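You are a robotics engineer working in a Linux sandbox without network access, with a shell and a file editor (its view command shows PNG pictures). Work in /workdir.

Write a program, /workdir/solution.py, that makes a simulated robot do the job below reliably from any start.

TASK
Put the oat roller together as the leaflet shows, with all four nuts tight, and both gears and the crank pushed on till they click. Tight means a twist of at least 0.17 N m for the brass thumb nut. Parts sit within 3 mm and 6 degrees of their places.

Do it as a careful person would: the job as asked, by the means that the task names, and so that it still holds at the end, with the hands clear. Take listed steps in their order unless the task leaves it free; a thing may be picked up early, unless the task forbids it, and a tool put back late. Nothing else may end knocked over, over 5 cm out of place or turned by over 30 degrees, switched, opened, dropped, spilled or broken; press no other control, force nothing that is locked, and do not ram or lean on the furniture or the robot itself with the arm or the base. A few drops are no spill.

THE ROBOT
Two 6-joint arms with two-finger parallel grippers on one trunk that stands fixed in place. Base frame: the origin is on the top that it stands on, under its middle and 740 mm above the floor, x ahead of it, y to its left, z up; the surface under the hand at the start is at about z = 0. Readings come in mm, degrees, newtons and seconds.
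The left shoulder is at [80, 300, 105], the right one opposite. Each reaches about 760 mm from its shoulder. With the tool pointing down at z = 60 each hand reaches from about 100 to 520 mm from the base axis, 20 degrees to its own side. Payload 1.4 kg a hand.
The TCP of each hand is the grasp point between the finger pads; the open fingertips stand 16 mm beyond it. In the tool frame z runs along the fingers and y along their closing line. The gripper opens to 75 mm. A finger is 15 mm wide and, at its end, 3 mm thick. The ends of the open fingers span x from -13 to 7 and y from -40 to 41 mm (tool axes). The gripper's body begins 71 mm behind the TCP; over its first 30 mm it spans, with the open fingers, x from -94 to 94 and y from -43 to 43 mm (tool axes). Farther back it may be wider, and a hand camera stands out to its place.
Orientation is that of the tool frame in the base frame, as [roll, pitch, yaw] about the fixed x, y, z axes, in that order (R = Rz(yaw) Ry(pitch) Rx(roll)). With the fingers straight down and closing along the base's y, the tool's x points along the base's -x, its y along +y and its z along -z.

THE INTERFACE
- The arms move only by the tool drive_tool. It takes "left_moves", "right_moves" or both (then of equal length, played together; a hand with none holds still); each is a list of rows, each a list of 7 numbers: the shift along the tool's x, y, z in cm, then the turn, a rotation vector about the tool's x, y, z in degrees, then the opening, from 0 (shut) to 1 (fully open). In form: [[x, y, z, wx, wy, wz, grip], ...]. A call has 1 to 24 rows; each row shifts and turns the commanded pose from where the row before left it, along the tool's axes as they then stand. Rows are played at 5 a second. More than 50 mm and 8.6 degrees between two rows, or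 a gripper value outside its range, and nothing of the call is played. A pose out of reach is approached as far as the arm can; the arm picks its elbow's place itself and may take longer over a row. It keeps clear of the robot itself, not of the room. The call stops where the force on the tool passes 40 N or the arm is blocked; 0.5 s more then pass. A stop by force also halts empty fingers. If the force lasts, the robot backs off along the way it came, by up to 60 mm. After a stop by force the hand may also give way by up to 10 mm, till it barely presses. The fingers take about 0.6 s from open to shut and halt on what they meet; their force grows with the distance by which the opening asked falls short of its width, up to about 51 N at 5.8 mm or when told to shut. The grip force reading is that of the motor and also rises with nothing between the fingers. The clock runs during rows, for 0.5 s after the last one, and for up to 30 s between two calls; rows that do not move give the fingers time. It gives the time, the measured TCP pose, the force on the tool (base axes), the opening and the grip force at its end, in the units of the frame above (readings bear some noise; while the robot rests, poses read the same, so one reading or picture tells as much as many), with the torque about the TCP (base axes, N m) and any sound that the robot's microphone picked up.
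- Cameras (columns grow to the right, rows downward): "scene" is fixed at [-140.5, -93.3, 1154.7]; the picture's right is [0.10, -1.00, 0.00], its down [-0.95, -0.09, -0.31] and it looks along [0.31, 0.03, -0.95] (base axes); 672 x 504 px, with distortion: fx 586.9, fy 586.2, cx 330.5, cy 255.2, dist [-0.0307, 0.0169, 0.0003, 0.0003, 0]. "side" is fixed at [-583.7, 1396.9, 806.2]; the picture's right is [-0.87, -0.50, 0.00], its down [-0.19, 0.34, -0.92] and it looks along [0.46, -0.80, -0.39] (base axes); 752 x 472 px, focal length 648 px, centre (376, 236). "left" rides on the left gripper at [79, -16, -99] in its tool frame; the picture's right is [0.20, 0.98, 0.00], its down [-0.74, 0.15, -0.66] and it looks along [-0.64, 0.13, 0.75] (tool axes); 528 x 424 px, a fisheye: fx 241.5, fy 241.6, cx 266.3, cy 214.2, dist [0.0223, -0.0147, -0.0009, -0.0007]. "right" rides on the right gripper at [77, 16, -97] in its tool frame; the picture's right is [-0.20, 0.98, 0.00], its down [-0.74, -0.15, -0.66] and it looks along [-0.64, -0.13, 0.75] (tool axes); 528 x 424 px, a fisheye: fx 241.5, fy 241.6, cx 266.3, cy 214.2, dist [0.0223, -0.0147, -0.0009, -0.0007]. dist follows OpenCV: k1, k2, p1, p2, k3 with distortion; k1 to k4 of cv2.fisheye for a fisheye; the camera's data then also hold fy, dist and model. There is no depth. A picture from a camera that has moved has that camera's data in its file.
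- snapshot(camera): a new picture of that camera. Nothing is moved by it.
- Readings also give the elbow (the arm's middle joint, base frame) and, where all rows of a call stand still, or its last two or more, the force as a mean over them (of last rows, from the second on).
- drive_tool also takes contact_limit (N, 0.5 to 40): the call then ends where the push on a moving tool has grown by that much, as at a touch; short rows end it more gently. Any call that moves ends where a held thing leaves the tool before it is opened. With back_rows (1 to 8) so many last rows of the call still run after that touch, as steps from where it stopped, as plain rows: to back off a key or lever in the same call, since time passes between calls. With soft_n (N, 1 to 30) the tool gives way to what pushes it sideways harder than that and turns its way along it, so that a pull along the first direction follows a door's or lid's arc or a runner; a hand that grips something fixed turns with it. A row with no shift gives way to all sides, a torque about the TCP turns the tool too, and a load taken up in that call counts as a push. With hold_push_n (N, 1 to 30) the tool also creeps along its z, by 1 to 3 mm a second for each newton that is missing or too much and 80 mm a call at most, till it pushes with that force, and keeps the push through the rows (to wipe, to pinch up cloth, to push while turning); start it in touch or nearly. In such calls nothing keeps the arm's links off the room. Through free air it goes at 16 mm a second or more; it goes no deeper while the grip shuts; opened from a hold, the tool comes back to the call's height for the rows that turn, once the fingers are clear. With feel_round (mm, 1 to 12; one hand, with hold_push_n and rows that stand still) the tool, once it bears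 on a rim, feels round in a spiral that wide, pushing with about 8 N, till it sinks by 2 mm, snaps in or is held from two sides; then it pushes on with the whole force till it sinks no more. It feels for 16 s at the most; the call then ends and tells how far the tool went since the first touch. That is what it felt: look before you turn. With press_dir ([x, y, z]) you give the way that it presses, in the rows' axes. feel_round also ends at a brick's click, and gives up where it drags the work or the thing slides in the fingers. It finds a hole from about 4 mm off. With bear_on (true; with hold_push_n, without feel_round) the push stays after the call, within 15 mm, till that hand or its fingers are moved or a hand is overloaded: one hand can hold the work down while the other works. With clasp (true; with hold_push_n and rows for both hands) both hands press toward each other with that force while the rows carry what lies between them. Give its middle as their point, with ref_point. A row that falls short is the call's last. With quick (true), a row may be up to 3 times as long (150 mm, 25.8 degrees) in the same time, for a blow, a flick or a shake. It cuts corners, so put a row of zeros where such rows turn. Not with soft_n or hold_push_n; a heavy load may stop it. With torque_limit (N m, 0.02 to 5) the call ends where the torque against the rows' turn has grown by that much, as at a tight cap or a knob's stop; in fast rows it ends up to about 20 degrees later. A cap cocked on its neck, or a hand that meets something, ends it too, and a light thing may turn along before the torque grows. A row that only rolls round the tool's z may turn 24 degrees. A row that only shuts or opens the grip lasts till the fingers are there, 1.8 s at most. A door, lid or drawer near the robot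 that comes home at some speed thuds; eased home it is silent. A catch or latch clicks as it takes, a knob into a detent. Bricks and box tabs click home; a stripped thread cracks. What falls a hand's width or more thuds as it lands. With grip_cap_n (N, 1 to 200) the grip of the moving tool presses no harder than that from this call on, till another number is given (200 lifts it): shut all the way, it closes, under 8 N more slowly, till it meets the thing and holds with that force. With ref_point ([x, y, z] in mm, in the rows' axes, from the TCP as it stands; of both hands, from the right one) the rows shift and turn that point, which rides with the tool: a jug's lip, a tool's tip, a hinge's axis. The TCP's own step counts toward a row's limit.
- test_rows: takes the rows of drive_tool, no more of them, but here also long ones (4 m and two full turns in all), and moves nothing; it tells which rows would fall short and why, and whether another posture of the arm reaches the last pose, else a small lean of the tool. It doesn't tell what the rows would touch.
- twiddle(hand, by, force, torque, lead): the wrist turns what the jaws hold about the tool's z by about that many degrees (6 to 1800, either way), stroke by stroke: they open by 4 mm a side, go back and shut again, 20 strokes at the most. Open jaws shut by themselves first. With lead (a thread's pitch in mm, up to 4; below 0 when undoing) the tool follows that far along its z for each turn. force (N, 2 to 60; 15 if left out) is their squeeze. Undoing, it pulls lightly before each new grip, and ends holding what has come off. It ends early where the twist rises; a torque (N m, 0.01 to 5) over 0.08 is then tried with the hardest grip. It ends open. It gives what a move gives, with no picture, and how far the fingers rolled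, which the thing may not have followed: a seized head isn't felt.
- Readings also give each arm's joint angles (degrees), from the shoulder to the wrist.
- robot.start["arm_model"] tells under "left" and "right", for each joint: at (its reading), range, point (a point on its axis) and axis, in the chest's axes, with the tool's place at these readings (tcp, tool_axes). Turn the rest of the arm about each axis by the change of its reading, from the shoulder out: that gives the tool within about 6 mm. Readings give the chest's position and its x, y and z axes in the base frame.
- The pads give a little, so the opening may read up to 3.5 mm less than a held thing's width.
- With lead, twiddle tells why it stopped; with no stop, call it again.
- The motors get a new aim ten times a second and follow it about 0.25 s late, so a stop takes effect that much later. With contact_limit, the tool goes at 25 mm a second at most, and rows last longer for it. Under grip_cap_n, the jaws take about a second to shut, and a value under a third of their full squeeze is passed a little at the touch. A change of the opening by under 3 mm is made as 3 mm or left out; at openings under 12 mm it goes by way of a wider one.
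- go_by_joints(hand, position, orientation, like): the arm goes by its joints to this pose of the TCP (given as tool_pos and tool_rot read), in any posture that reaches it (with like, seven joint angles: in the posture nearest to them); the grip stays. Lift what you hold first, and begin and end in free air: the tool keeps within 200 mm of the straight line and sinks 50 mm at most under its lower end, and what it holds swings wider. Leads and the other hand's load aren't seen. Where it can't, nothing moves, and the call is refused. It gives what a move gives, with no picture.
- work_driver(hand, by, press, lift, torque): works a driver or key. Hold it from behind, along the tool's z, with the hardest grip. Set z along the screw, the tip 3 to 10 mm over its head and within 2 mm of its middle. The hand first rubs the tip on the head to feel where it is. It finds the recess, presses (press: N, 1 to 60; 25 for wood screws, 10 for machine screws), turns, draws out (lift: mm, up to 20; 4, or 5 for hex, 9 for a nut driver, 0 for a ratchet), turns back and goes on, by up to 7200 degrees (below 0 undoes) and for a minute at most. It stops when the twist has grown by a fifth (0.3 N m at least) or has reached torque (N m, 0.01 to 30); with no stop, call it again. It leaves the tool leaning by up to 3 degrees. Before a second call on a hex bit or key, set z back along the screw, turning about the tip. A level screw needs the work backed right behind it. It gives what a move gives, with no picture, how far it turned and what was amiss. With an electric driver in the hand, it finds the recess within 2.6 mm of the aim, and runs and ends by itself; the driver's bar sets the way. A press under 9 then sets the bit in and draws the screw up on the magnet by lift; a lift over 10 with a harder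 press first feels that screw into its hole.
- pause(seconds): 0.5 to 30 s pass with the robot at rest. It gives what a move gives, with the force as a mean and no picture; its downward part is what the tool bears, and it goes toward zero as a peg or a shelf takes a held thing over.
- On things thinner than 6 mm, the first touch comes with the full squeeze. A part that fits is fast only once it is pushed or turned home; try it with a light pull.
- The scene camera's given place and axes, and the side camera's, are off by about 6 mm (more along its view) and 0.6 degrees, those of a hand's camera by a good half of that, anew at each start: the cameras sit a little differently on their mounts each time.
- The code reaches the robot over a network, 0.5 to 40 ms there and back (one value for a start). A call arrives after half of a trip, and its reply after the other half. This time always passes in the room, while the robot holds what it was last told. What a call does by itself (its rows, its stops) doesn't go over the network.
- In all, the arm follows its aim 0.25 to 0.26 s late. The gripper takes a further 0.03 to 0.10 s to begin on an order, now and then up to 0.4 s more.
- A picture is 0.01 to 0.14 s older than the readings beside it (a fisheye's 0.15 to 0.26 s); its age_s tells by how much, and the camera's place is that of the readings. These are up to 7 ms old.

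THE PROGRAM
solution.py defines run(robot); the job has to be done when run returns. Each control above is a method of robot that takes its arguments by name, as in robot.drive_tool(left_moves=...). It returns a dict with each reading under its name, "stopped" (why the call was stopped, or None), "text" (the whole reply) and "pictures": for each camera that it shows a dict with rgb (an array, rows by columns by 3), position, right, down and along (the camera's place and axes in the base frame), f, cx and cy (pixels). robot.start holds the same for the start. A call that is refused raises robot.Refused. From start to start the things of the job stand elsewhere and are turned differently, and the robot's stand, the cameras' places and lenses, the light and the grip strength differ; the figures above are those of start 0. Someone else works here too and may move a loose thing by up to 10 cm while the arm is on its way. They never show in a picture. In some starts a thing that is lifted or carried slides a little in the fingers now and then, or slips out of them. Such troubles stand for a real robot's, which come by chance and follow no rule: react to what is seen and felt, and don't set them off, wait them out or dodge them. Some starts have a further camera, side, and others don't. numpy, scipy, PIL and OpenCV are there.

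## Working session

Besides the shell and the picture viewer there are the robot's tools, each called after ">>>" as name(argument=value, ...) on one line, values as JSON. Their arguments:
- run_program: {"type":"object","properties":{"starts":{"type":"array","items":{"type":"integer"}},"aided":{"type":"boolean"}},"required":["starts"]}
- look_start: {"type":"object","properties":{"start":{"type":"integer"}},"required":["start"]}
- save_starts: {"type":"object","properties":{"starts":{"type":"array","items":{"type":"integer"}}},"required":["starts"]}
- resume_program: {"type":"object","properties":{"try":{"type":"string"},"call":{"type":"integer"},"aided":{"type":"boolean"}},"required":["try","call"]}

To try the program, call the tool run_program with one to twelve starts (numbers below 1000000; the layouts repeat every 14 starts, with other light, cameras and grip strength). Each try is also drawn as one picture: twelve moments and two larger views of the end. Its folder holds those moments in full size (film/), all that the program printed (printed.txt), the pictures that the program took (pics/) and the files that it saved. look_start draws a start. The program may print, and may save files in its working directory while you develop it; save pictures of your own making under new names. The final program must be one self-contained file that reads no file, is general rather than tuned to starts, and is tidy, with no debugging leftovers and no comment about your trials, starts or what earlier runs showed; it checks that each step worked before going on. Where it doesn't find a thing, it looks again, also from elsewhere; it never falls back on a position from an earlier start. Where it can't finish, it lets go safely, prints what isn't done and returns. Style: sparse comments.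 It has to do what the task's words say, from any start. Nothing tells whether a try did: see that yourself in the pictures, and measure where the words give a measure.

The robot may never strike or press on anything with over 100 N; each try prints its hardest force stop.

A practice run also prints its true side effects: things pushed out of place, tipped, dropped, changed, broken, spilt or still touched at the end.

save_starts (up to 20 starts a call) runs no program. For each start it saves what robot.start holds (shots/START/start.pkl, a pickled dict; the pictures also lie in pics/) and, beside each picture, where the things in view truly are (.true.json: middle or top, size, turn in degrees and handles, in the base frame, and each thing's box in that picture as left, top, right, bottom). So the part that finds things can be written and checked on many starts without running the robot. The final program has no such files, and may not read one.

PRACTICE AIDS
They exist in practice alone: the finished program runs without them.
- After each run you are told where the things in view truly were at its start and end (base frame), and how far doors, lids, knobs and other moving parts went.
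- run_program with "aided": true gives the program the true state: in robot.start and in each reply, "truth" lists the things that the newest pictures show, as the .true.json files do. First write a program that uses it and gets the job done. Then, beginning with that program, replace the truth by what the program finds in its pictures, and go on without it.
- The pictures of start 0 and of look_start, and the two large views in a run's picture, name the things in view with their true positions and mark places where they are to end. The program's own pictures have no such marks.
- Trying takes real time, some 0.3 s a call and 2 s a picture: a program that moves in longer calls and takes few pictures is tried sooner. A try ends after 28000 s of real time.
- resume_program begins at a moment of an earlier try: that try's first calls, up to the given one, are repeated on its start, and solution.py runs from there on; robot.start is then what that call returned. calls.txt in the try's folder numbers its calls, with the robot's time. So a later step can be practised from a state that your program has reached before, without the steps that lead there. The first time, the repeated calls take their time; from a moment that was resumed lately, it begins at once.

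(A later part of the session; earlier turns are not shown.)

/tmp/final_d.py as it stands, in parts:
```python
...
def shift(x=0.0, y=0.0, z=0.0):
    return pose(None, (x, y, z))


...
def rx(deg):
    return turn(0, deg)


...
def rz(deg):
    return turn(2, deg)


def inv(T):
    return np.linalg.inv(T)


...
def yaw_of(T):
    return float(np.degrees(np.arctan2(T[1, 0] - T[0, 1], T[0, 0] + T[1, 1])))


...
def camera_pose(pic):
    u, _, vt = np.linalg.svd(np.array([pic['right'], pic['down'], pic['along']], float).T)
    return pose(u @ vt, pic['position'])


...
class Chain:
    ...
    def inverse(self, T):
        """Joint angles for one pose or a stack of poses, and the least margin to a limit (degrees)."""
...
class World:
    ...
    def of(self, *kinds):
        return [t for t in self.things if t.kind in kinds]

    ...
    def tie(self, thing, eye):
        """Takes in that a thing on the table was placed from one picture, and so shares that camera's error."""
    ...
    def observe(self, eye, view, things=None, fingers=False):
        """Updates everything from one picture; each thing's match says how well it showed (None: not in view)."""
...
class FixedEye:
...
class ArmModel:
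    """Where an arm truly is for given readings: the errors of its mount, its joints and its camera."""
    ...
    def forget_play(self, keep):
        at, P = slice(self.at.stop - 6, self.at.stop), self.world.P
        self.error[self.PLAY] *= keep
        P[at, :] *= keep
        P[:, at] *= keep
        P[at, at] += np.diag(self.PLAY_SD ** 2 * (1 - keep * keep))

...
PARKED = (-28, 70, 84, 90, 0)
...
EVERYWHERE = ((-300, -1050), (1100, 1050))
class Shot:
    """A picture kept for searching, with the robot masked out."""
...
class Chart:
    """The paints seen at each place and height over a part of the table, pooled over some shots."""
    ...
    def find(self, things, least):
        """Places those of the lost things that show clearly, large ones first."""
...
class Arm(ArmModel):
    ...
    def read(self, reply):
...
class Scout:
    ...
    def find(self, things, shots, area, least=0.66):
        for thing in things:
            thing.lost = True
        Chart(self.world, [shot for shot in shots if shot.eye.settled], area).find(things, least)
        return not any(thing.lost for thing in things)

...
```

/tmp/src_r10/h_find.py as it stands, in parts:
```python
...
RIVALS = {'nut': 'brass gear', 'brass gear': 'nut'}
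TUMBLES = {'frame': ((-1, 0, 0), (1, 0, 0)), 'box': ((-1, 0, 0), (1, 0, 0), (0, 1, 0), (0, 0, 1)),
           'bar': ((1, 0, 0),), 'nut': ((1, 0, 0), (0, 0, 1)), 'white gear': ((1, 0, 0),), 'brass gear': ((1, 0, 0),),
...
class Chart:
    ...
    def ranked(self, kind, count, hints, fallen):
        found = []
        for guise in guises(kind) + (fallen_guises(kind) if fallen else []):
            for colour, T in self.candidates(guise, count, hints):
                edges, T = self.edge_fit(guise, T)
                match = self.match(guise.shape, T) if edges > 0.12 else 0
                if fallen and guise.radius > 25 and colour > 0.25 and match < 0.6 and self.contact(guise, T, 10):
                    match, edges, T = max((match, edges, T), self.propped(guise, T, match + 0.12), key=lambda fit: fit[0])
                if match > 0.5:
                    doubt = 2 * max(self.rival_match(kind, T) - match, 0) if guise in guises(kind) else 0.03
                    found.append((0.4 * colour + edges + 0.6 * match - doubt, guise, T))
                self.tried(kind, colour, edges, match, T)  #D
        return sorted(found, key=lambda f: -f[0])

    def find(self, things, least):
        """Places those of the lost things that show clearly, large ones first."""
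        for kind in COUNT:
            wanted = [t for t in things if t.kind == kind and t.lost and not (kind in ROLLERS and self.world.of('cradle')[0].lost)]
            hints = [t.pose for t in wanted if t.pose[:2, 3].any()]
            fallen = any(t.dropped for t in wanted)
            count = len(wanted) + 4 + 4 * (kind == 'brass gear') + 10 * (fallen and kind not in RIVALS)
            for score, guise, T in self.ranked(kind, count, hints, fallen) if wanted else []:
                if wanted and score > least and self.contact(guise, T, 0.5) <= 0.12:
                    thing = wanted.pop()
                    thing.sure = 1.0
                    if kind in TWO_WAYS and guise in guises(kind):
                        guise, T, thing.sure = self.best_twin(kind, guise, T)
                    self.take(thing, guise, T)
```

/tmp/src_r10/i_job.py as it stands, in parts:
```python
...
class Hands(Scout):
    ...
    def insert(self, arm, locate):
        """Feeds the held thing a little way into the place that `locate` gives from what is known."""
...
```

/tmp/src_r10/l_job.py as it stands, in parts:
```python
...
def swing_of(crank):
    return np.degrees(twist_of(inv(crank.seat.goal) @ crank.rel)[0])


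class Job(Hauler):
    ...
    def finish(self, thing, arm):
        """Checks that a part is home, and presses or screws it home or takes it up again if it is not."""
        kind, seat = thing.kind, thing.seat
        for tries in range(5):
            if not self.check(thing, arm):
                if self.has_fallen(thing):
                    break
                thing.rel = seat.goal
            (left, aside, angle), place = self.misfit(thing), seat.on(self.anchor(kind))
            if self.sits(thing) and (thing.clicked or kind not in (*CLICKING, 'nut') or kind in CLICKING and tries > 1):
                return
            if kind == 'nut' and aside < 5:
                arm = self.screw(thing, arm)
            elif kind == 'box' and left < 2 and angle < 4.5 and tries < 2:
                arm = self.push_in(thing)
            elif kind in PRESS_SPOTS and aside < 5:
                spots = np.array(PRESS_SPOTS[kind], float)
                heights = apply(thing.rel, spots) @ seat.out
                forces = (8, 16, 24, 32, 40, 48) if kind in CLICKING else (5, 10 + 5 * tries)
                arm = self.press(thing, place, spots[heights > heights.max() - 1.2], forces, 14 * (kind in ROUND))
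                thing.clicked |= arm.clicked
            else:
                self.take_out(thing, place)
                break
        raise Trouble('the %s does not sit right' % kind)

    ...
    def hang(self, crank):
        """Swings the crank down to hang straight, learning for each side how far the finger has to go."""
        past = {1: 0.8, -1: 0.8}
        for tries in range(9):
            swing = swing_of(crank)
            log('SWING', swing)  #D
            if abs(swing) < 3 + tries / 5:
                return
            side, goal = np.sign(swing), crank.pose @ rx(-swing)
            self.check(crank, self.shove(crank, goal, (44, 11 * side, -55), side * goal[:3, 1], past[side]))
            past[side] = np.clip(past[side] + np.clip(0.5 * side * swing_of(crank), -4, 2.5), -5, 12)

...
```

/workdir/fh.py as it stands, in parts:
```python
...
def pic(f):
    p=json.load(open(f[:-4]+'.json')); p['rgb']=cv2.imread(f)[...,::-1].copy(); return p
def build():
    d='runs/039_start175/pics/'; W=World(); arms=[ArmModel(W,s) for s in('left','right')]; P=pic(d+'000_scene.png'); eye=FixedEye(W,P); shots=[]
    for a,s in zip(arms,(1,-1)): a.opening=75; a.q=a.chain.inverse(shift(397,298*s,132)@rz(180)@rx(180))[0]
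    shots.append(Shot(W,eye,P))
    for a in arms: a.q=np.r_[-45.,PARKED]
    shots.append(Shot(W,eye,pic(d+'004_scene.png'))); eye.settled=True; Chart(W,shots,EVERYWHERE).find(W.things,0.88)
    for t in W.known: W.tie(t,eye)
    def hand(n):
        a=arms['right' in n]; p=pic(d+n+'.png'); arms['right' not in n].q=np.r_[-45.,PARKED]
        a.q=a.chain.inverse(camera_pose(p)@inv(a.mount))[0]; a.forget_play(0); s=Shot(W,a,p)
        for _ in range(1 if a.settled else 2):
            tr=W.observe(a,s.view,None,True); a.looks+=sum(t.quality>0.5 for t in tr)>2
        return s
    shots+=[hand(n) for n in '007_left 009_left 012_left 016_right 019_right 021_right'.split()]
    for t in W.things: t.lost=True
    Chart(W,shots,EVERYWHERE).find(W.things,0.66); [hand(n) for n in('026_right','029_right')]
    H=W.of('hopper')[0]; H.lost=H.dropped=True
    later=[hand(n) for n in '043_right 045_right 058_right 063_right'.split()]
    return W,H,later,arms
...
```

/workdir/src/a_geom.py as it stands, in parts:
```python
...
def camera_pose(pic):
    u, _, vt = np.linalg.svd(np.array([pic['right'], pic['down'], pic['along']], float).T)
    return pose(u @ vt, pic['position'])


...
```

View /workdir/runs/040_start183/film.png

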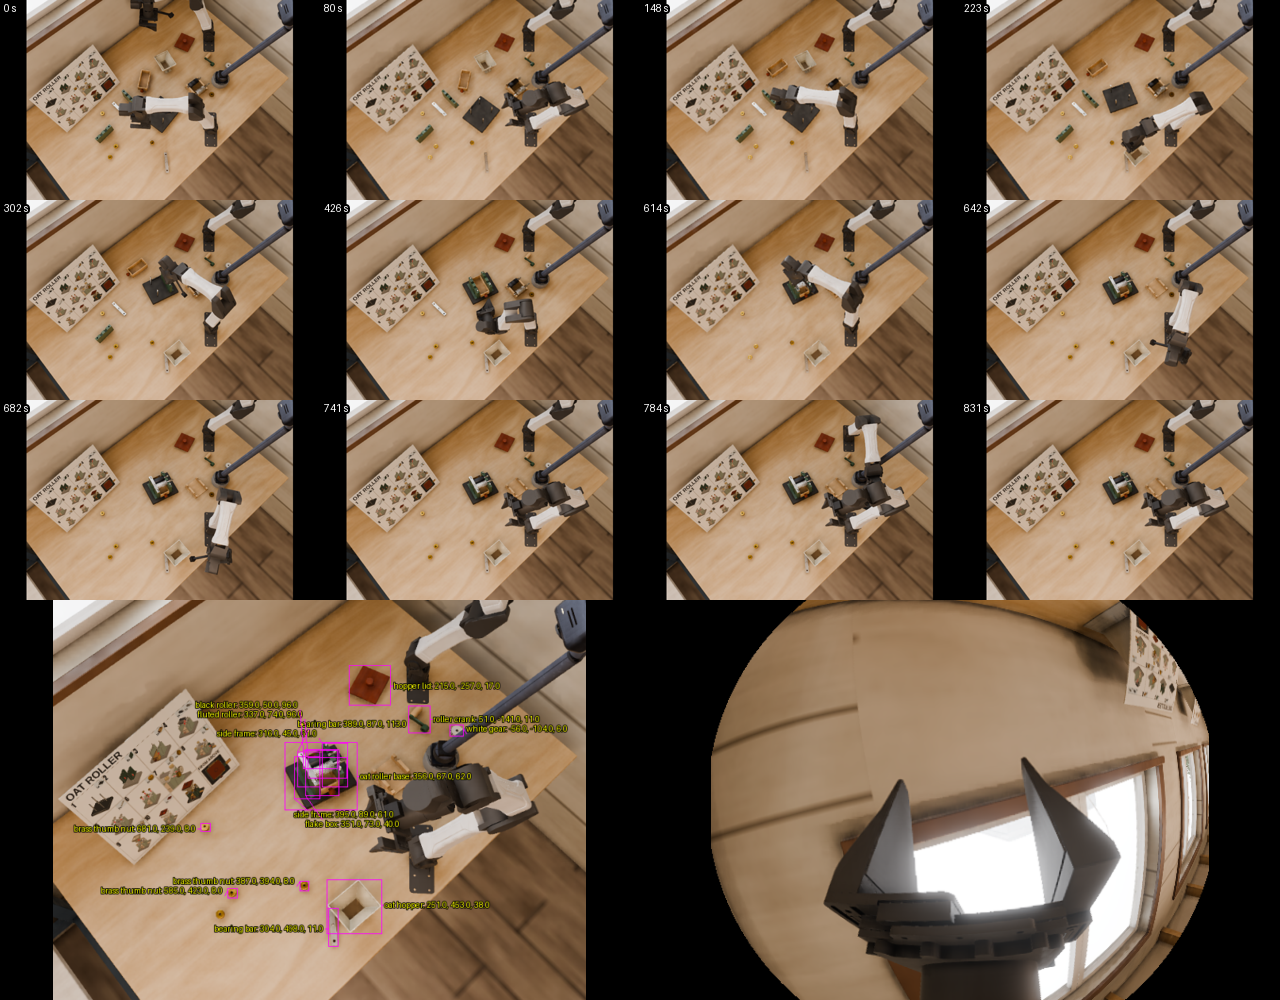

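View /workdir/runs/040_start190/film.png

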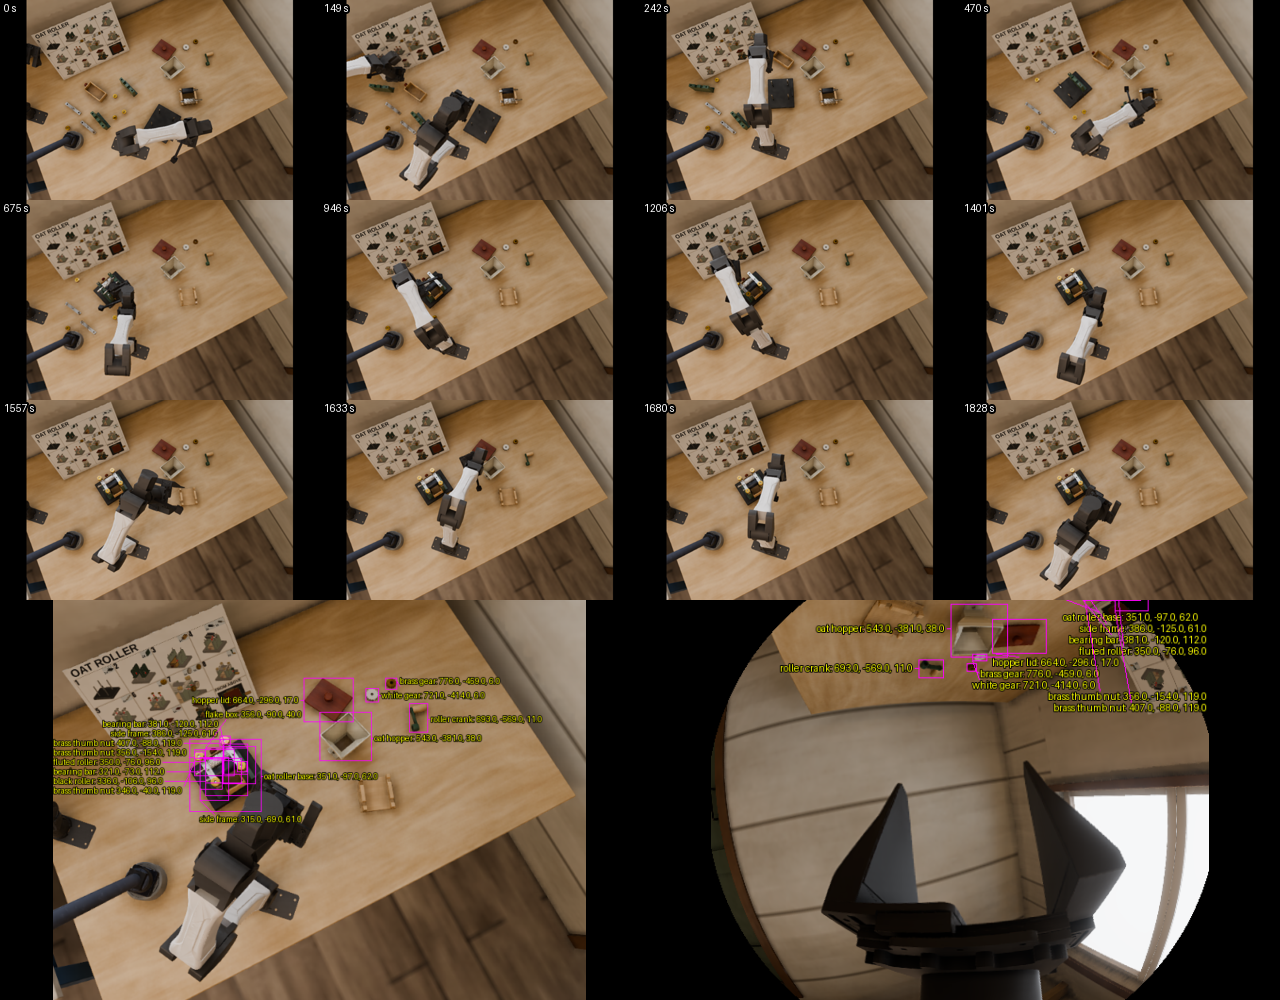

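```bash
cd /workdir; cat > mp.py <<'E'
import sys,cv2,numpy as np
d,out=sys.argv[1:3]; ims=[]
for n in sys.argv[3:]:
    im=cv2.resize(cv2.imread('runs/%s/pics/%s.png'%(d,n)),(500,400)); cv2.putText(im,n,(5,20),0,0.7,(255,255,0),2); ims.append(im)
while len(ims)%4: ims.append(0*ims[0])
cv2.imwrite(out,np.vstack([np.hstack(ims[i:i+4]) for i in range(0,len(ims),4)]))
E
python3 mp.py 040_start183 /tmp/a.png 004_scene 314_scene 317_left 319_left 326_scene 331_left 335_left 359_left 361_left 369_left 373_left 385_left; python3 mp.py 040_start190 /tmp/b.png 652_left 654_left 664_left 666_left 701_left 704_right 706_right 708_right 713_right 714_right 718_scene 721_right; sed -n 690,720p runs/040_start190/calls.txt; ls runs/040_start183/pics | grep png | head -20 | tr '\n' ' '; sed -n 335,400p src/l_job.py
```

```text
690 1413.0 s snapshot
691 1418.6 s drive_tool
692 1422.1 s drive_tool
693 1422.1 s snapshot
694 1441.2 s drive_tool
695 1446.2 s drive_tool
696 1446.2 s snapshot
697 1448.6 s drive_tool
698 1448.6 s snapshot
699 1449.1 s snapshot
700 1454.3 s drive_tool
701 1457.8 s drive_tool
702 1457.9 s snapshot
703 1461.5 s drive_tool
704 1461.5 s snapshot
705 1467.0 s drive_tool
706 1471.3 s drive_tool
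707 1471.3 s snapshot
708 1474.5 s drive_tool
709 1474.5 s snapshot
710 1479.1 s drive_tool
711 1483.5 s drive_tool
712 1483.5 s snapshot
713 1486.7 s drive_tool
714 1486.7 s snapshot
715 1491.1 s drive_tool
716 1491.2 s snapshot
717 1502.0 s drive_tool
718 1506.2 s drive_tool
719 1506.2 s snapshot
720 1510.9 s drive_tool
000_left.png 000_right.png 000_scene.png 000_side.png 004_scene.png 007_left.png 009_left.png 012_left.png 016_right.png 019_right.png 022_right.png 026_left.png 027_scene.png 031_right.png 034_right.png 039_right.png 042_right.png 048_right.png 049_scene.png 053_left.png         """Takes the held thing back to where it was picked up, lowers it until it meets something, and lets go."""
        thing, T = arm.held, arm.hold.origin
        rise = max(-apply(T @ thing.rel, thing.shape.hull)[:, 2].min(), 0)
        ways = [arm.joints_for(moved(T, (rise + height) * UP)) for height in (20, 40, 10)]
        for q, _ in sorted(ways, key=lambda way: way[1] < 0):
            with suppress(Trouble):
                self.go(arm, q)
                break
        for share in (1, 0.8, 0.6, 0.4):
            with suppress(Trouble):
                arm.line(moved(arm.pose, share * (T[2, 3] - arm.pose[2, 3]) * UP), 4, trust=0, contact_limit=5 + arm.load)
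                break
        thing.lost = thing.dropped = True
        self.let_go(arm, arm.hold.opening(4), None)

    def finishing_touches(self, kind):
        """What is left to do once all parts of a kind are in: (step, part) pairs."""
        if kind == 'box':
            return [(self.push_in, box) for box in self.world.of('box')]
        if kind == 'black roller':
            return [(self.close_up, frame) for frame in self.world.of('frame')]
        if kind == 'bar':
            return [(self.close_up, bar) for bar in self.world.of('bar') if bar.rel[0, 3] > 0]
        return [(self.hang, crank) for crank in self.world.of('crank') if kind == 'crank']

    def assemble(self):
        self.persist(self.survey)
        self.persist(self.bring_base)
        for kind in SEATS:
            checkpoint(self, kind.split()[0])  #D
            for _ in range(COUNT[kind]):
                self.persist(self.fit, kind, tries=10)
            for step, thing in self.finishing_touches(kind):
                with suppress(Exception):
                    self.persist(step, thing, tries=5 if kind == 'crank' else 3)

    def stand_back(self):
        for arm in self.arms * 2:
            with suppress(Exception):
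                self.park(arm)

    def shortcomings(self):
        for thing in (thing for kind in SEATS for thing in self.world.of(kind)):
            if not thing.done:
                yield 'a %s is not fitted' % thing.kind
            elif thing.kind in CLICKING and not thing.clicked:
                yield 'the %s was not heard to click' % thing.kind
            elif thing.kind == 'crank' and abs(swing_of(thing)) > 6:
                yield 'the crank does not hang straight'


def run(robot):
    robot = Counter(robot)  #D
    job = Job(robot)
    try:
        job.assemble()
    except Exception as trouble:
        log('STEP FAILED', traceback.format_exc()[-900:])  #D
        print('Stopped:', trouble)
    job.stand_back()
    missing = list(job.shortcomings())
    print('Not done: ' + '; '.join(missing) if missing else 'The oat roller is put together.')
    log('END', missing)  #D
```

View /tmp/a.png

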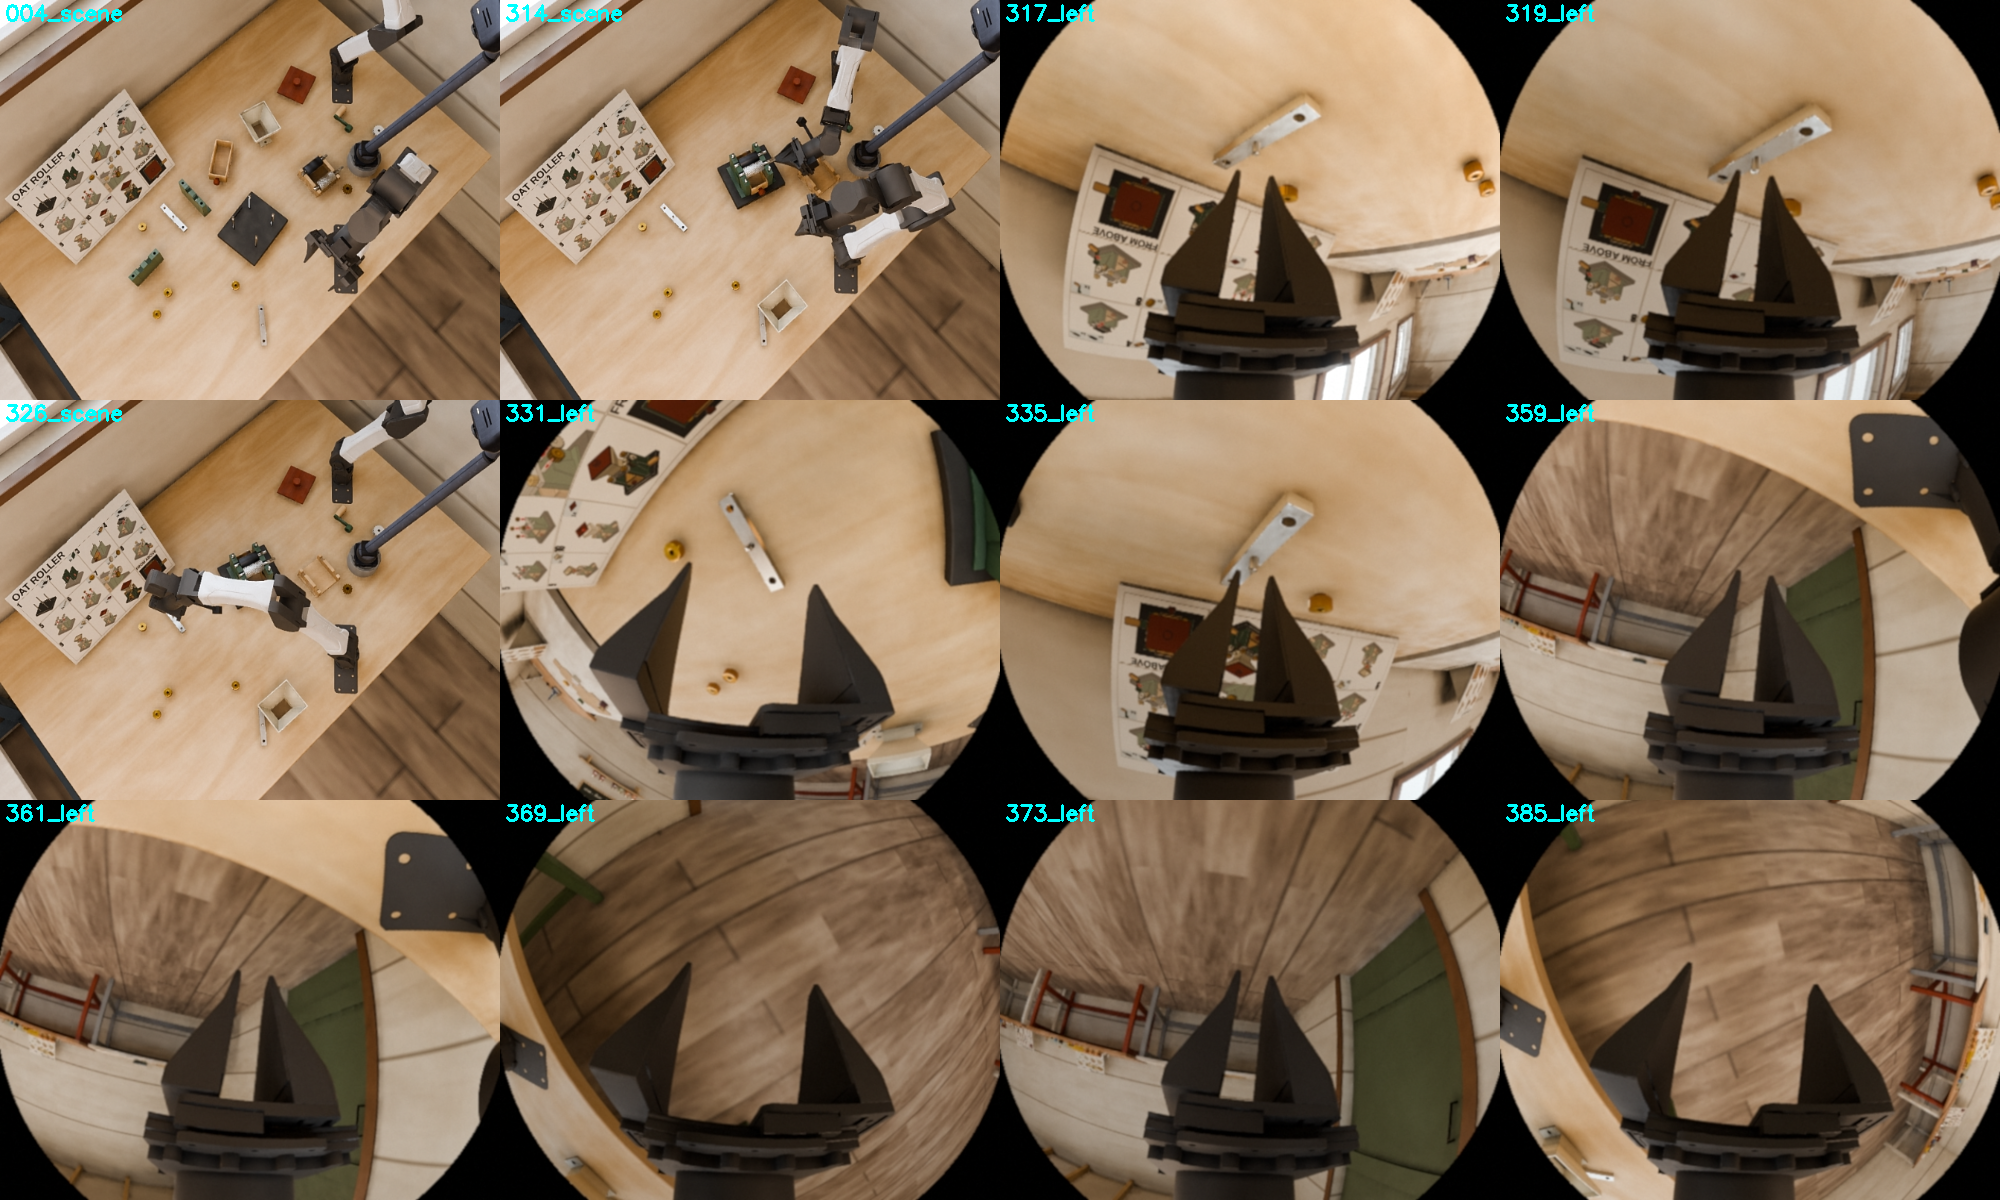

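View /tmp/b.png

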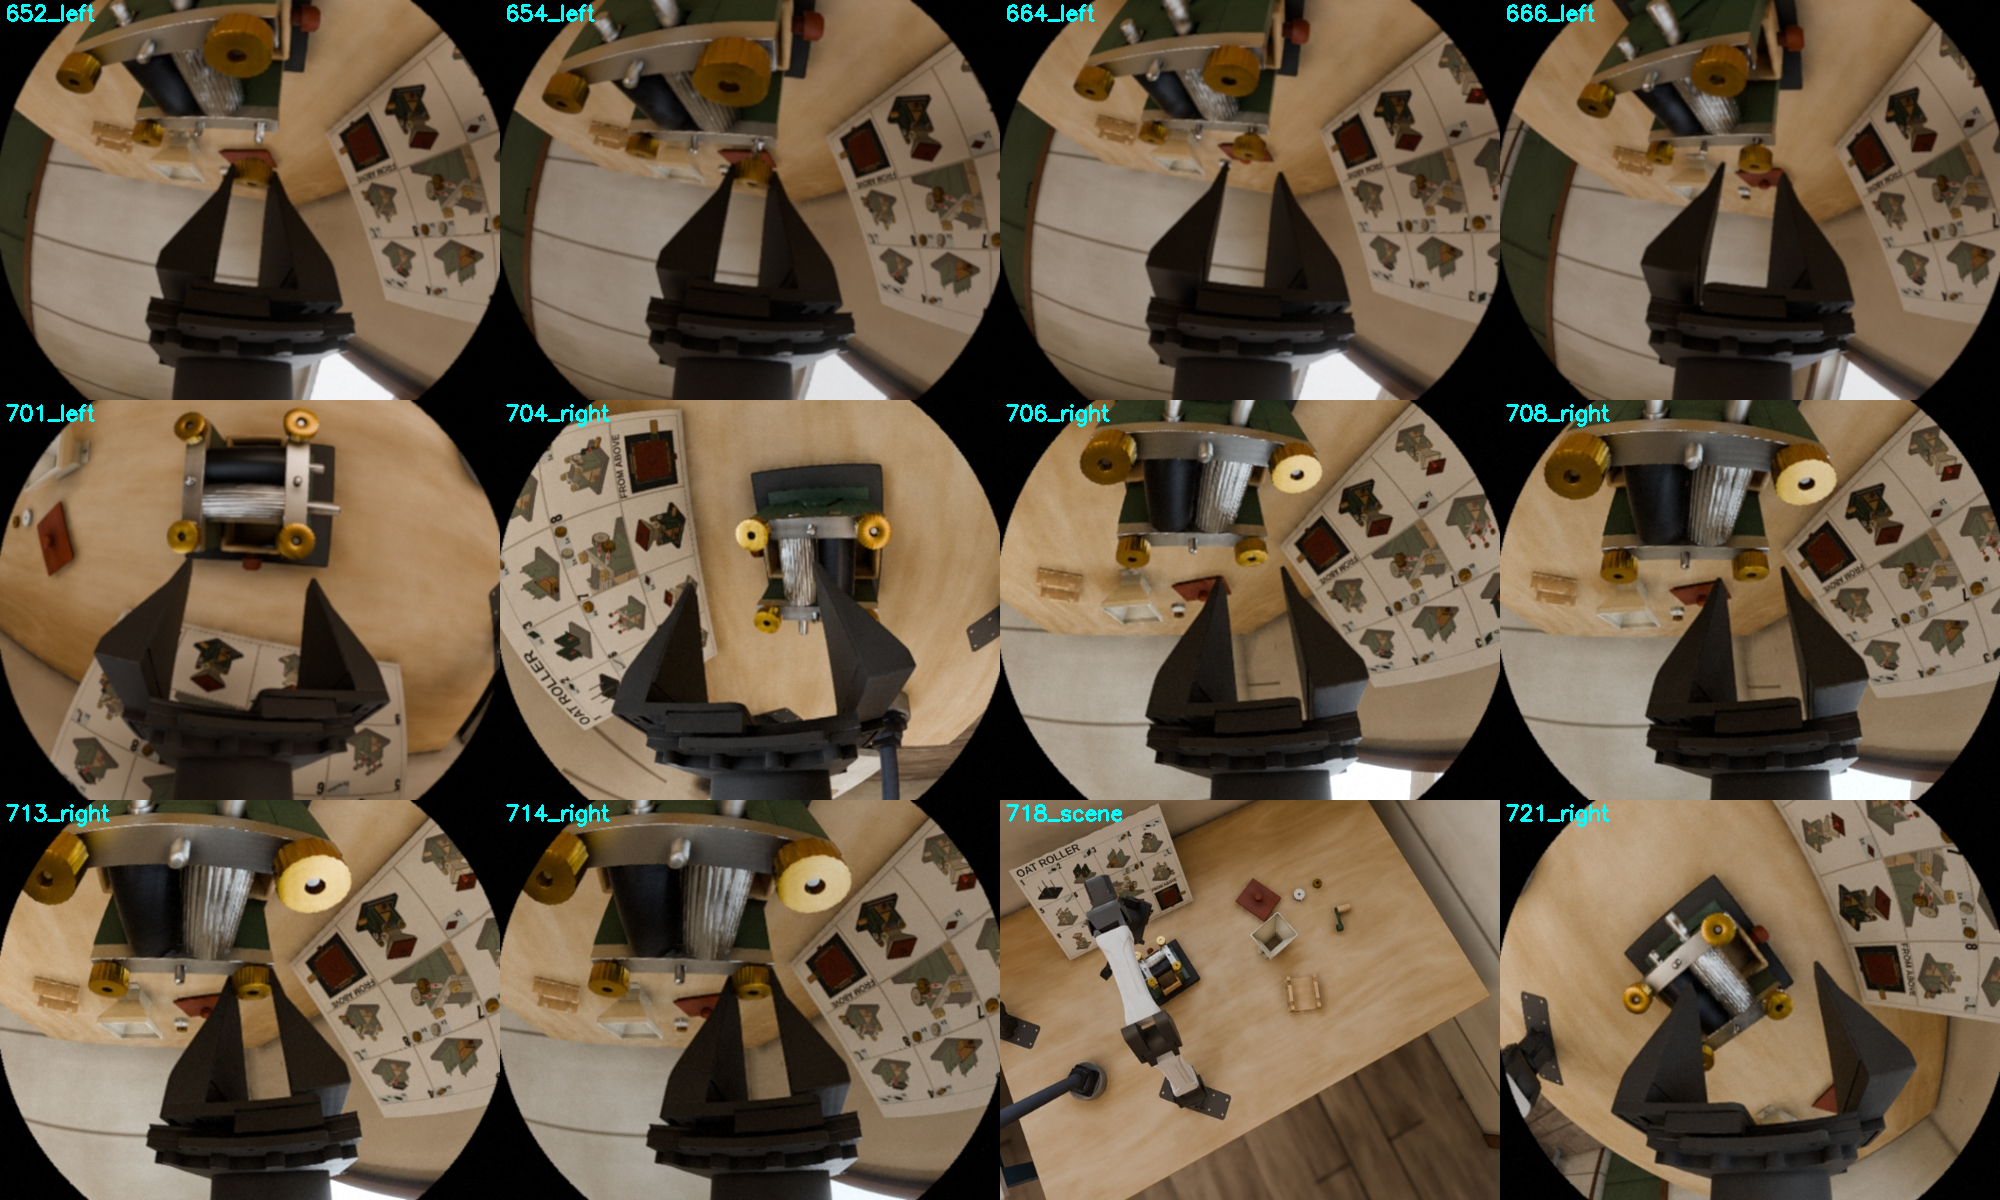

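```bash
cd /workdir; export OMP_NUM_THREADS=1 OPENBLAS_NUM_THREADS=1; cat > fb.py <<'E'
exec(open('fh.py').read().split("def build")[0])
d='runs/040_start183/pics/'; W=World(); arms=[ArmModel(W,s) for s in('left','right')]; P=pic(d+'000_scene.png'); eye=FixedEye(W,P); shots=[]
for a,s in zip(arms,(1,-1)): a.opening=75; a.q=a.chain.inverse(shift(397,298*s,132)@rz(180)@rx(180))[0]
shots.append(Shot(W,eye,P))
for a in arms: a.q=np.r_[-45.,PARKED]
Chart.tried=lambda s,k,c,e,m,T:k=='bar' and m>0.35 and print('   ',k,np.round(T[:2,3]),round(yaw_of(T)),'c %.2f e %.2f m %.2f score %.2f'%(c,e,m,.4*c+e+.6*m))
shots.append(Shot(W,eye,pic(d+'004_scene.png'))); eye.settled=True; Chart(W,shots,EVERYWHERE).find(W.things,0.88)
print([(t.lost,np.round(t.middle)) for t in W.of('bar')])
for t in W.known: W.tie(t,eye)
def hand(n):
    a=arms['right' in n]; p=pic(d+n+'.png'); arms['right' not in n].q=np.r_[-45.,PARKED]
    a.q=a.chain.inverse(camera_pose(p)@inv(a.mount))[0]; a.forget_play(0); s=Shot(W,a,p)
    for _ in range(1 if a.settled else 2):
        tr=W.observe(a,s.view,None,True); a.looks+=sum(t.quality>0.5 for t in tr)>2
    return s
shots+=[hand(n) for n in '007_left 009_left 012_left 016_right 019_right 022_right'.split()]
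for t in W.things: t.lost=True
Chart(W,shots,EVERYWHERE).find(W.things,0.66)
print([(t.lost,np.round(t.middle)) for t in W.of('bar')])
for n in '359_left 369_left 385_left'.split(): print(n,np.round(pic(d+n+'.png')['position']))
E
timeout 100 python3 fb.py; ls runs/040_start186/pics | grep png | sed -n '75,135p' | tr '\n' ' '; grep -n "def press" -A40 src/i_job.py
```

```text
    bar [-71. 619.] 136 c 0.64 e 0.40 m 0.45 score 0.92
    bar [  2. 467.] 46 c 0.49 e 0.52 m 0.59 score 1.08
    bar [582. 204.] 49 c 0.52 e 0.48 m 0.92 score 1.23
    bar [-214.  491.] 46 c 0.49 e 0.40 m 0.39 score 0.83
    bar [-159.  623.] 45 c 0.40 e 0.49 m 0.52 score 0.96
[(False, array([  2., 467.,  10.])), (False, array([582., 204.,  10.]))]
    bar [  7. 475.] 45 c 0.43 e 0.50 m 0.59 score 1.02
    bar [587. 208.] 49 c 0.57 e 0.38 m 0.82 score 1.10
    bar [587. 208.] 49 c 0.57 e 0.40 m 0.81 score 1.11
    bar [-66. 631.] 135 c 0.59 e 0.44 m 0.42 score 0.93
    bar [  7. 476.] 46 c 0.49 e 0.55 m 0.60 score 1.10
    bar [-153.  633.] 45 c 0.40 e 0.53 m 0.50 score 0.99
[(False, array([  7., 476.,  10.])), (False, array([587., 208.,  10.]))]
359_left [145. 420. 117.]
369_left [-94. 603. 250.]
385_left [-88. 482. 290.]
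250_right.png 255_right.png 257_right.png 260_right.png 269_right.png 272_right.png 279_right.png 282_left.png 290_left.png 291_scene.png 294_right.png 296_right.png 302_right.png 304_right.png 306_right.png 314_right.png 315_scene.png 318_left.png 320_left.png 325_left.png 327_left.png 329_left.png 341_left.png 344_right.png 349_right.png 350_scene.png 352_right.png 354_right.png 359_right.png 361_right.png 363_right.png 375_right.png 377_right.png 412_right.png 413_scene.png 416_left.png 418_left.png 423_left.png 425_left.png 427_left.png 438_left.png 440_left.png 475_left.png 476_scene.png 478_left.png 480_left.png 484_left.png 486_left.png 488_left.png 496_left.png 498_left.png 529_left.png 530_scene.png 534_right.png 536_right.png 542_right.png 544_right.png 546_right.png 557_right.png 559_right.png 595_right.png 333:    def press(self, thing, place, spots, forces, opening=0, lean=60, enough=np.inf):
334-        """Presses a thing on toward its place with the fingertips, at one of some spots (in its frame)."""
335-        before = thing.pose
336-        arm, G = self.poise(apply(before, spots), place.out, range(0, lean + 1, 12), min(forces[-1], enough, 18), 30, opening)
337-        arm.look()
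338-        G, place = thing.pose @ inv(before) @ G, place.on(thing.pose @ inv(before))
339-        arm.line(place.at(3, G))
340-        T = place.at(-place.left(thing.pose), G)
341-        self.push(arm, T, TIP, place.out, forces, enough)
342-        arm.line(place.at(30, T))
343-        return arm
344-
345-    def shove(self, thing, goal, spot, out, past):
346-        """Moves a light thing sideways to a goal, with a fingertip on a spot (in its frame) that looks along `out`."""
347-        before, distance = self.base.pose, max((apply(thing.pose, spot) - apply(goal, spot)) @ out, 0) + 14
348-        arm, G = self.poise([apply(goal, spot)], out, range(15, 91, 15), 3, distance, 0, (thing,), [(thing.shape, goal)])
349-        arm.look()
350-        G = self.base.pose @ inv(before) @ G
351-        arm.line(moved(G, distance * out))
352-        arm.line(moved(G, -past * out), 2.5, trust=0, rest=3)
353-        arm.line(moved(G, 14 * out), 5)
354-        return arm
355-
356-    def push(self, arm, T, point, out, forces, enough=np.inf):
357-        """Pushes harder and harder, till there is a click or the force felt is enough."""
358-        arm.clicked, idle = False, arm.force
359-        for force in forces:
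360-            went = arm.line(T, 3, trust=0, push=(point, -force * out), rest=3)
361-            log('push', force, 'F', round((arm.force - idle) @ out, 1), arm.force, arm.torque, 'off', apply(arm.pose, point) - apply(T, point), round(gap(arm.pose, T)[1], 1), arm.clicked)  #D
362-            if arm.clicked or not went or (arm.force - idle) @ out > enough or (apply(T, point) - apply(arm.pose, point)) @ out > 6:
363-                break
364-        arm.line(T, 3, trust=0)
```

```bash
cd /workdir; export OMP_NUM_THREADS=1 OPENBLAS_NUM_THREADS=1; python3 - <<'E'
import sys; sys.path.insert(0,'/workdir'); from ed import *
sub('h_find.py',"count = len(wanted) + 4 + 4 * (kind == 'brass gear') + 10 * (fallen and kind not in RIVALS)","count = len(wanted) + 4 + MORE_CANDIDATES.get(kind, 0) + 10 * (fallen and kind not in RIVALS)")
sub('h_find.py',"TUMBLES = {","MORE_CANDIDATES = {'brass gear': 4, 'bar': 14, 'frame': 3, 'box': 3, 'hopper': 3, 'crank': 3}\nTUMBLES = {")
sub('h_find.py',"""                    found.append((0.4 * colour + edges + 0.6 * match - doubt, guise, T))
""","""                    doubt += 3 * max(0.7 - match, 0) * (kind == 'bar')  # any straight edge matches half of a bar
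                    found.append((0.4 * colour + edges + 0.6 * match - doubt, guise, T))
""")
sub('l_job.py',"""            if kind == 'nut' and aside < 5:
""","""            if kind == 'nut' and thing.clicked and (aside >= 5 or tries > 2):
                return
            if kind == 'nut' and aside < 5:
""")
sub('l_job.py',"""        for tries in range(9):
            swing = swing_of(crank)""","""        for tries in range(15):
            swing = swing_of(crank)""")
sub('l_job.py',"abs(swing) < 3 + tries / 5:","abs(swing) < min(3 + tries / 5, 4.6):")
E
timeout 100 python3 fb.py; cat fd.py | head -30; python3 mp.py 040_start186 /tmp/a.png 279_right 282_left 290_left 291_scene 344_right 349_right 350_scene 363_right; ls runs/040_start193/pics | grep png | tail -62 | tr '\n' ' '; grep -n "def poise" -A32 src/i_job.py; grep -n "CLOSING_SPOTS =" -A2 src/*.py
```

```text
    bar [-72. 619.] 136 c 0.64 e 0.40 m 0.43 score 0.92
    bar [  2. 467.] 46 c 0.49 e 0.52 m 0.59 score 1.07
    bar [581. 204.] 49 c 0.52 e 0.49 m 0.92 score 1.25
    bar [-218.  496.] 44 c 0.49 e 0.40 m 0.42 score 0.85
    bar [-159.  624.] 45 c 0.40 e 0.55 m 0.52 score 1.02
    bar [412.  32.] 173 c 0.44 e 0.49 m 0.56 score 1.01
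    bar [-187.  464.] 45 c 0.52 e 0.40 m 0.40 score 0.85
    bar [-92. 372.] 47 c 0.47 e 0.48 m 0.43 score 0.93
    bar [-91. 372.] 46 c 0.54 e 0.42 m 0.43 score 0.89
    bar [ 595. -300.] 148 c 0.36 e 0.32 m 0.37 score 0.69
[(True, array([ 0.,  0., 10.])), (False, array([581., 204.,  10.]))]
    bar [588. 210.] 49 c 0.57 e 0.39 m 0.82 score 1.10
    bar [588. 209.] 49 c 0.57 e 0.39 m 0.82 score 1.11
    bar [ -3. 464.] 45 c 0.51 e 0.47 m 0.35 score 0.88
    bar [-66. 632.] 135 c 0.60 e 0.42 m 0.43 score 0.92
    bar [-155.  636.] 45 c 0.40 e 0.53 m 0.49 score 0.98
    bar [300. 502.] 7 c 0.41 e 0.36 m 0.84 score 1.02
    bar [-229. -355.] 45 c 0.37 e 0.38 m 0.41 score 0.77
    bar [-244.  536.] 45 c 0.41 e 0.45 m 0.37 score 0.83
    bar [417.  35.] 171 c 0.35 e 0.40 m 0.44 score 0.80
    bar [-219.  512.] 45 c 0.42 e 0.33 m 0.38 score 0.73
[(False, array([300., 502.,  10.])), (False, array([588., 209.,  10.]))]
359_left [145. 420. 117.]
369_left [-94. 603. 250.]
385_left [-88. 482. 290.]
# offline test of the finder on the saved surveys
exec(open('sv.py').read().split("def calibrated")[0])
ArmModel.grip=75
def errs(kind,T,TR):
    best=(999,999)
    for k,G in TR:
        if k==kind:
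            sh=shape_of(k); d=np.linalg.norm(apply(T,sh.middle)-apply(G,sh.middle)); a=gap(T,G)[1]
            if k in ROUND: a=0
            if k in('bar','lid','hopper'): a=min(a,180-a)
            best=min(best,(d,a))
    return best
def survey(n,verbose=True):
    S=pickle.load(open('runs/021_start%d/shots.pkl'%n,'rb')); W=World(); arms=[ArmModel(W,s) for s in('left','right')]; eye=FixedEye(W,S[0]['pic']); TR=layout_truth(n); shots=[]; L=[]
    Chart.tried=lambda s,k,c,e,m,T:L.append((k,c,e,*errs(k,T,TR),m,*T[:2,3],yaw_of(T)))
    def shoot(s):
        for a,q,o in zip(arms,s['q'],s['opening']): a.q,a.opening=q,o
        e=eye if s['cam']=='scene' else arms[s['cam']=='right']; shots.append(Shot(W,e,s['pic'])); return e
    def report(tag):
        print(n,tag,'%.0fs'%(time.time()-t0),' '.join('%s:%s'%(t.kind[:3],'--' if t.lost else '%d,%d,%d'%(*t.pose[:2,3],yaw_of(t.pose)) if t.kind=='leaflet' else '%.0f/%.0f'%errs(t.kind,t.pose,TR)) for t in W.things),'SURE',*['%s %.2f'%(t.kind[:3],t.sure) for t in W.of(*TWO_WAYS)],flush=True)
    t0=time.time(); shoot(S[0]); shoot(S[1]); Chart(W,shots,EVERYWHERE).find(W.things,0.9); report('scene'); L1=L[:]; L.clear()
    for s in S[2:]:
        if s['cam']=='scene': continue
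        e=shoot(s)
        for _ in range(1 if e.settled else 2):
            e.forget_play(0); tr=W.observe(e,shots[-1].view,None,True); e.looks+=sum(t.quality>0.5 for t in tr)>2
    for t in W.things: t.lost=True
    t0=time.time(); Chart(W,shots,EVERYWHERE).find(W.things,0.66); report('all  ')
    return W,shots,L1,L
if __name__=='__main__':
640_right.png 679_right.png 680_scene.png 682_right.png 684_right.png 693_right.png 695_right.png 697_right.png 708_right.png 710_right.png 739_right.png 740_scene.png 742_right.png 744_right.png 751_right.png 753_right.png 755_right.png 762_right.png 764_right.png 840_right.png 841_scene.png 844_right.png 846_right.png 851_right.png 853_right.png 855_right.png 860_right.png 861_scene.png 863_right.png 865_right.png 869_right.png 872_right.png 874_right.png 884_right.png 891_right.png 906_right.png 907_scene.png 910_right.png 912_right.png 916_right.png 919_right.png 921_right.png 937_right.png 938_scene.png 941_right.png 943_right.png 948_right.png 950_right.png 952_right.png 956_right.png 959_right.png 964_right.png 965_scene.png 967_right.png 969_right.png 974_right.png 976_right.png 978_right.png 989_right.png 993_left.png 997_left.png 999_left.png 313:    def poise(self, spots, out, leans, force, distance, opening=0, skip=(), extra=()):
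314-        """Brings a fingertip to some distance before one of some spots on a face that looks along `out`: (arm, touching pose)."""
315-        found = []
316-        for arm, spot in product(self.arms, spots):
317-            G = touches(spot, out, (0.1, 0.3, 1), range(0, 360, 30), leans, opening)
318-            paths = np.stack([moved(G, d * out) for d in (3, distance / 2, distance)], 1)
319-            costs = wrench(arm, G, -force * out) + 2 * (1 + G[:, :3, 2] @ out)
320-            costs += sum(3 * old.cost * (G[:, :3, 2] @ old.way > 0.9) for old in self.poised if old.arm is arm)
321-            cost, i = Room(arm, skip, extra, True).best(paths, costs, opening, 300)
322-            if i is not None:
323-                found.append((cost, arm, G[i]))
324-        if not found:
325-            raise Trouble('no finger gets to the place to push')
326-        cost, arm, G = min(found, key=lambda f: f[0])
327-        log('POISE', arm.side, cost, np.round(G[:3, 2], 2), np.round(out, 2))  #D
328-        self.tried = SimpleNamespace(arm=arm, way=G[:3, 2], cost=0.0)
329-        self.poised.append(self.tried)
330-        self.go(arm, arm.joints_for(moved(G, distance * out))[0], opening)
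331-        return arm, G
332-
333-    def press(self, thing, place, spots, forces, opening=0, lean=60, enough=np.inf):
334-        """Presses a thing on toward its place with the fingertips, at one of some spots (in its frame)."""
335-        before = thing.pose
336-        arm, G = self.poise(apply(before, spots), place.out, range(0, lean + 1, 12), min(forces[-1], enough, 18), 30, opening)
337-        arm.look()
338-        G, place = thing.pose @ inv(before) @ G, place.on(thing.pose @ inv(before))
339-        arm.line(place.at(3, G))
340-        T = place.at(-place.left(thing.pose), G)
341-        self.push(arm, T, TIP, place.out, forces, enough)
342-        arm.line(place.at(30, T))
343-        return arm
344-
345-    def shove(self, thing, goal, spot, out, past):
src/l_job.py:10:CLOSING_SPOTS = {'frame': [(2.6, 0, 16), (2.6, 0, 26)], 'bar': [(0, 0, 5), (0, -20, 5), (0, 20, 5)]}
src/l_job.py-11-ASIDE = {'box': 2.2, 'fluted roller': 2.8, 'black roller': 2.8, 'hopper': 2.8, 'lid': 2.8}
src/l_job.py-12-NUT_TRAVEL = 1960
```

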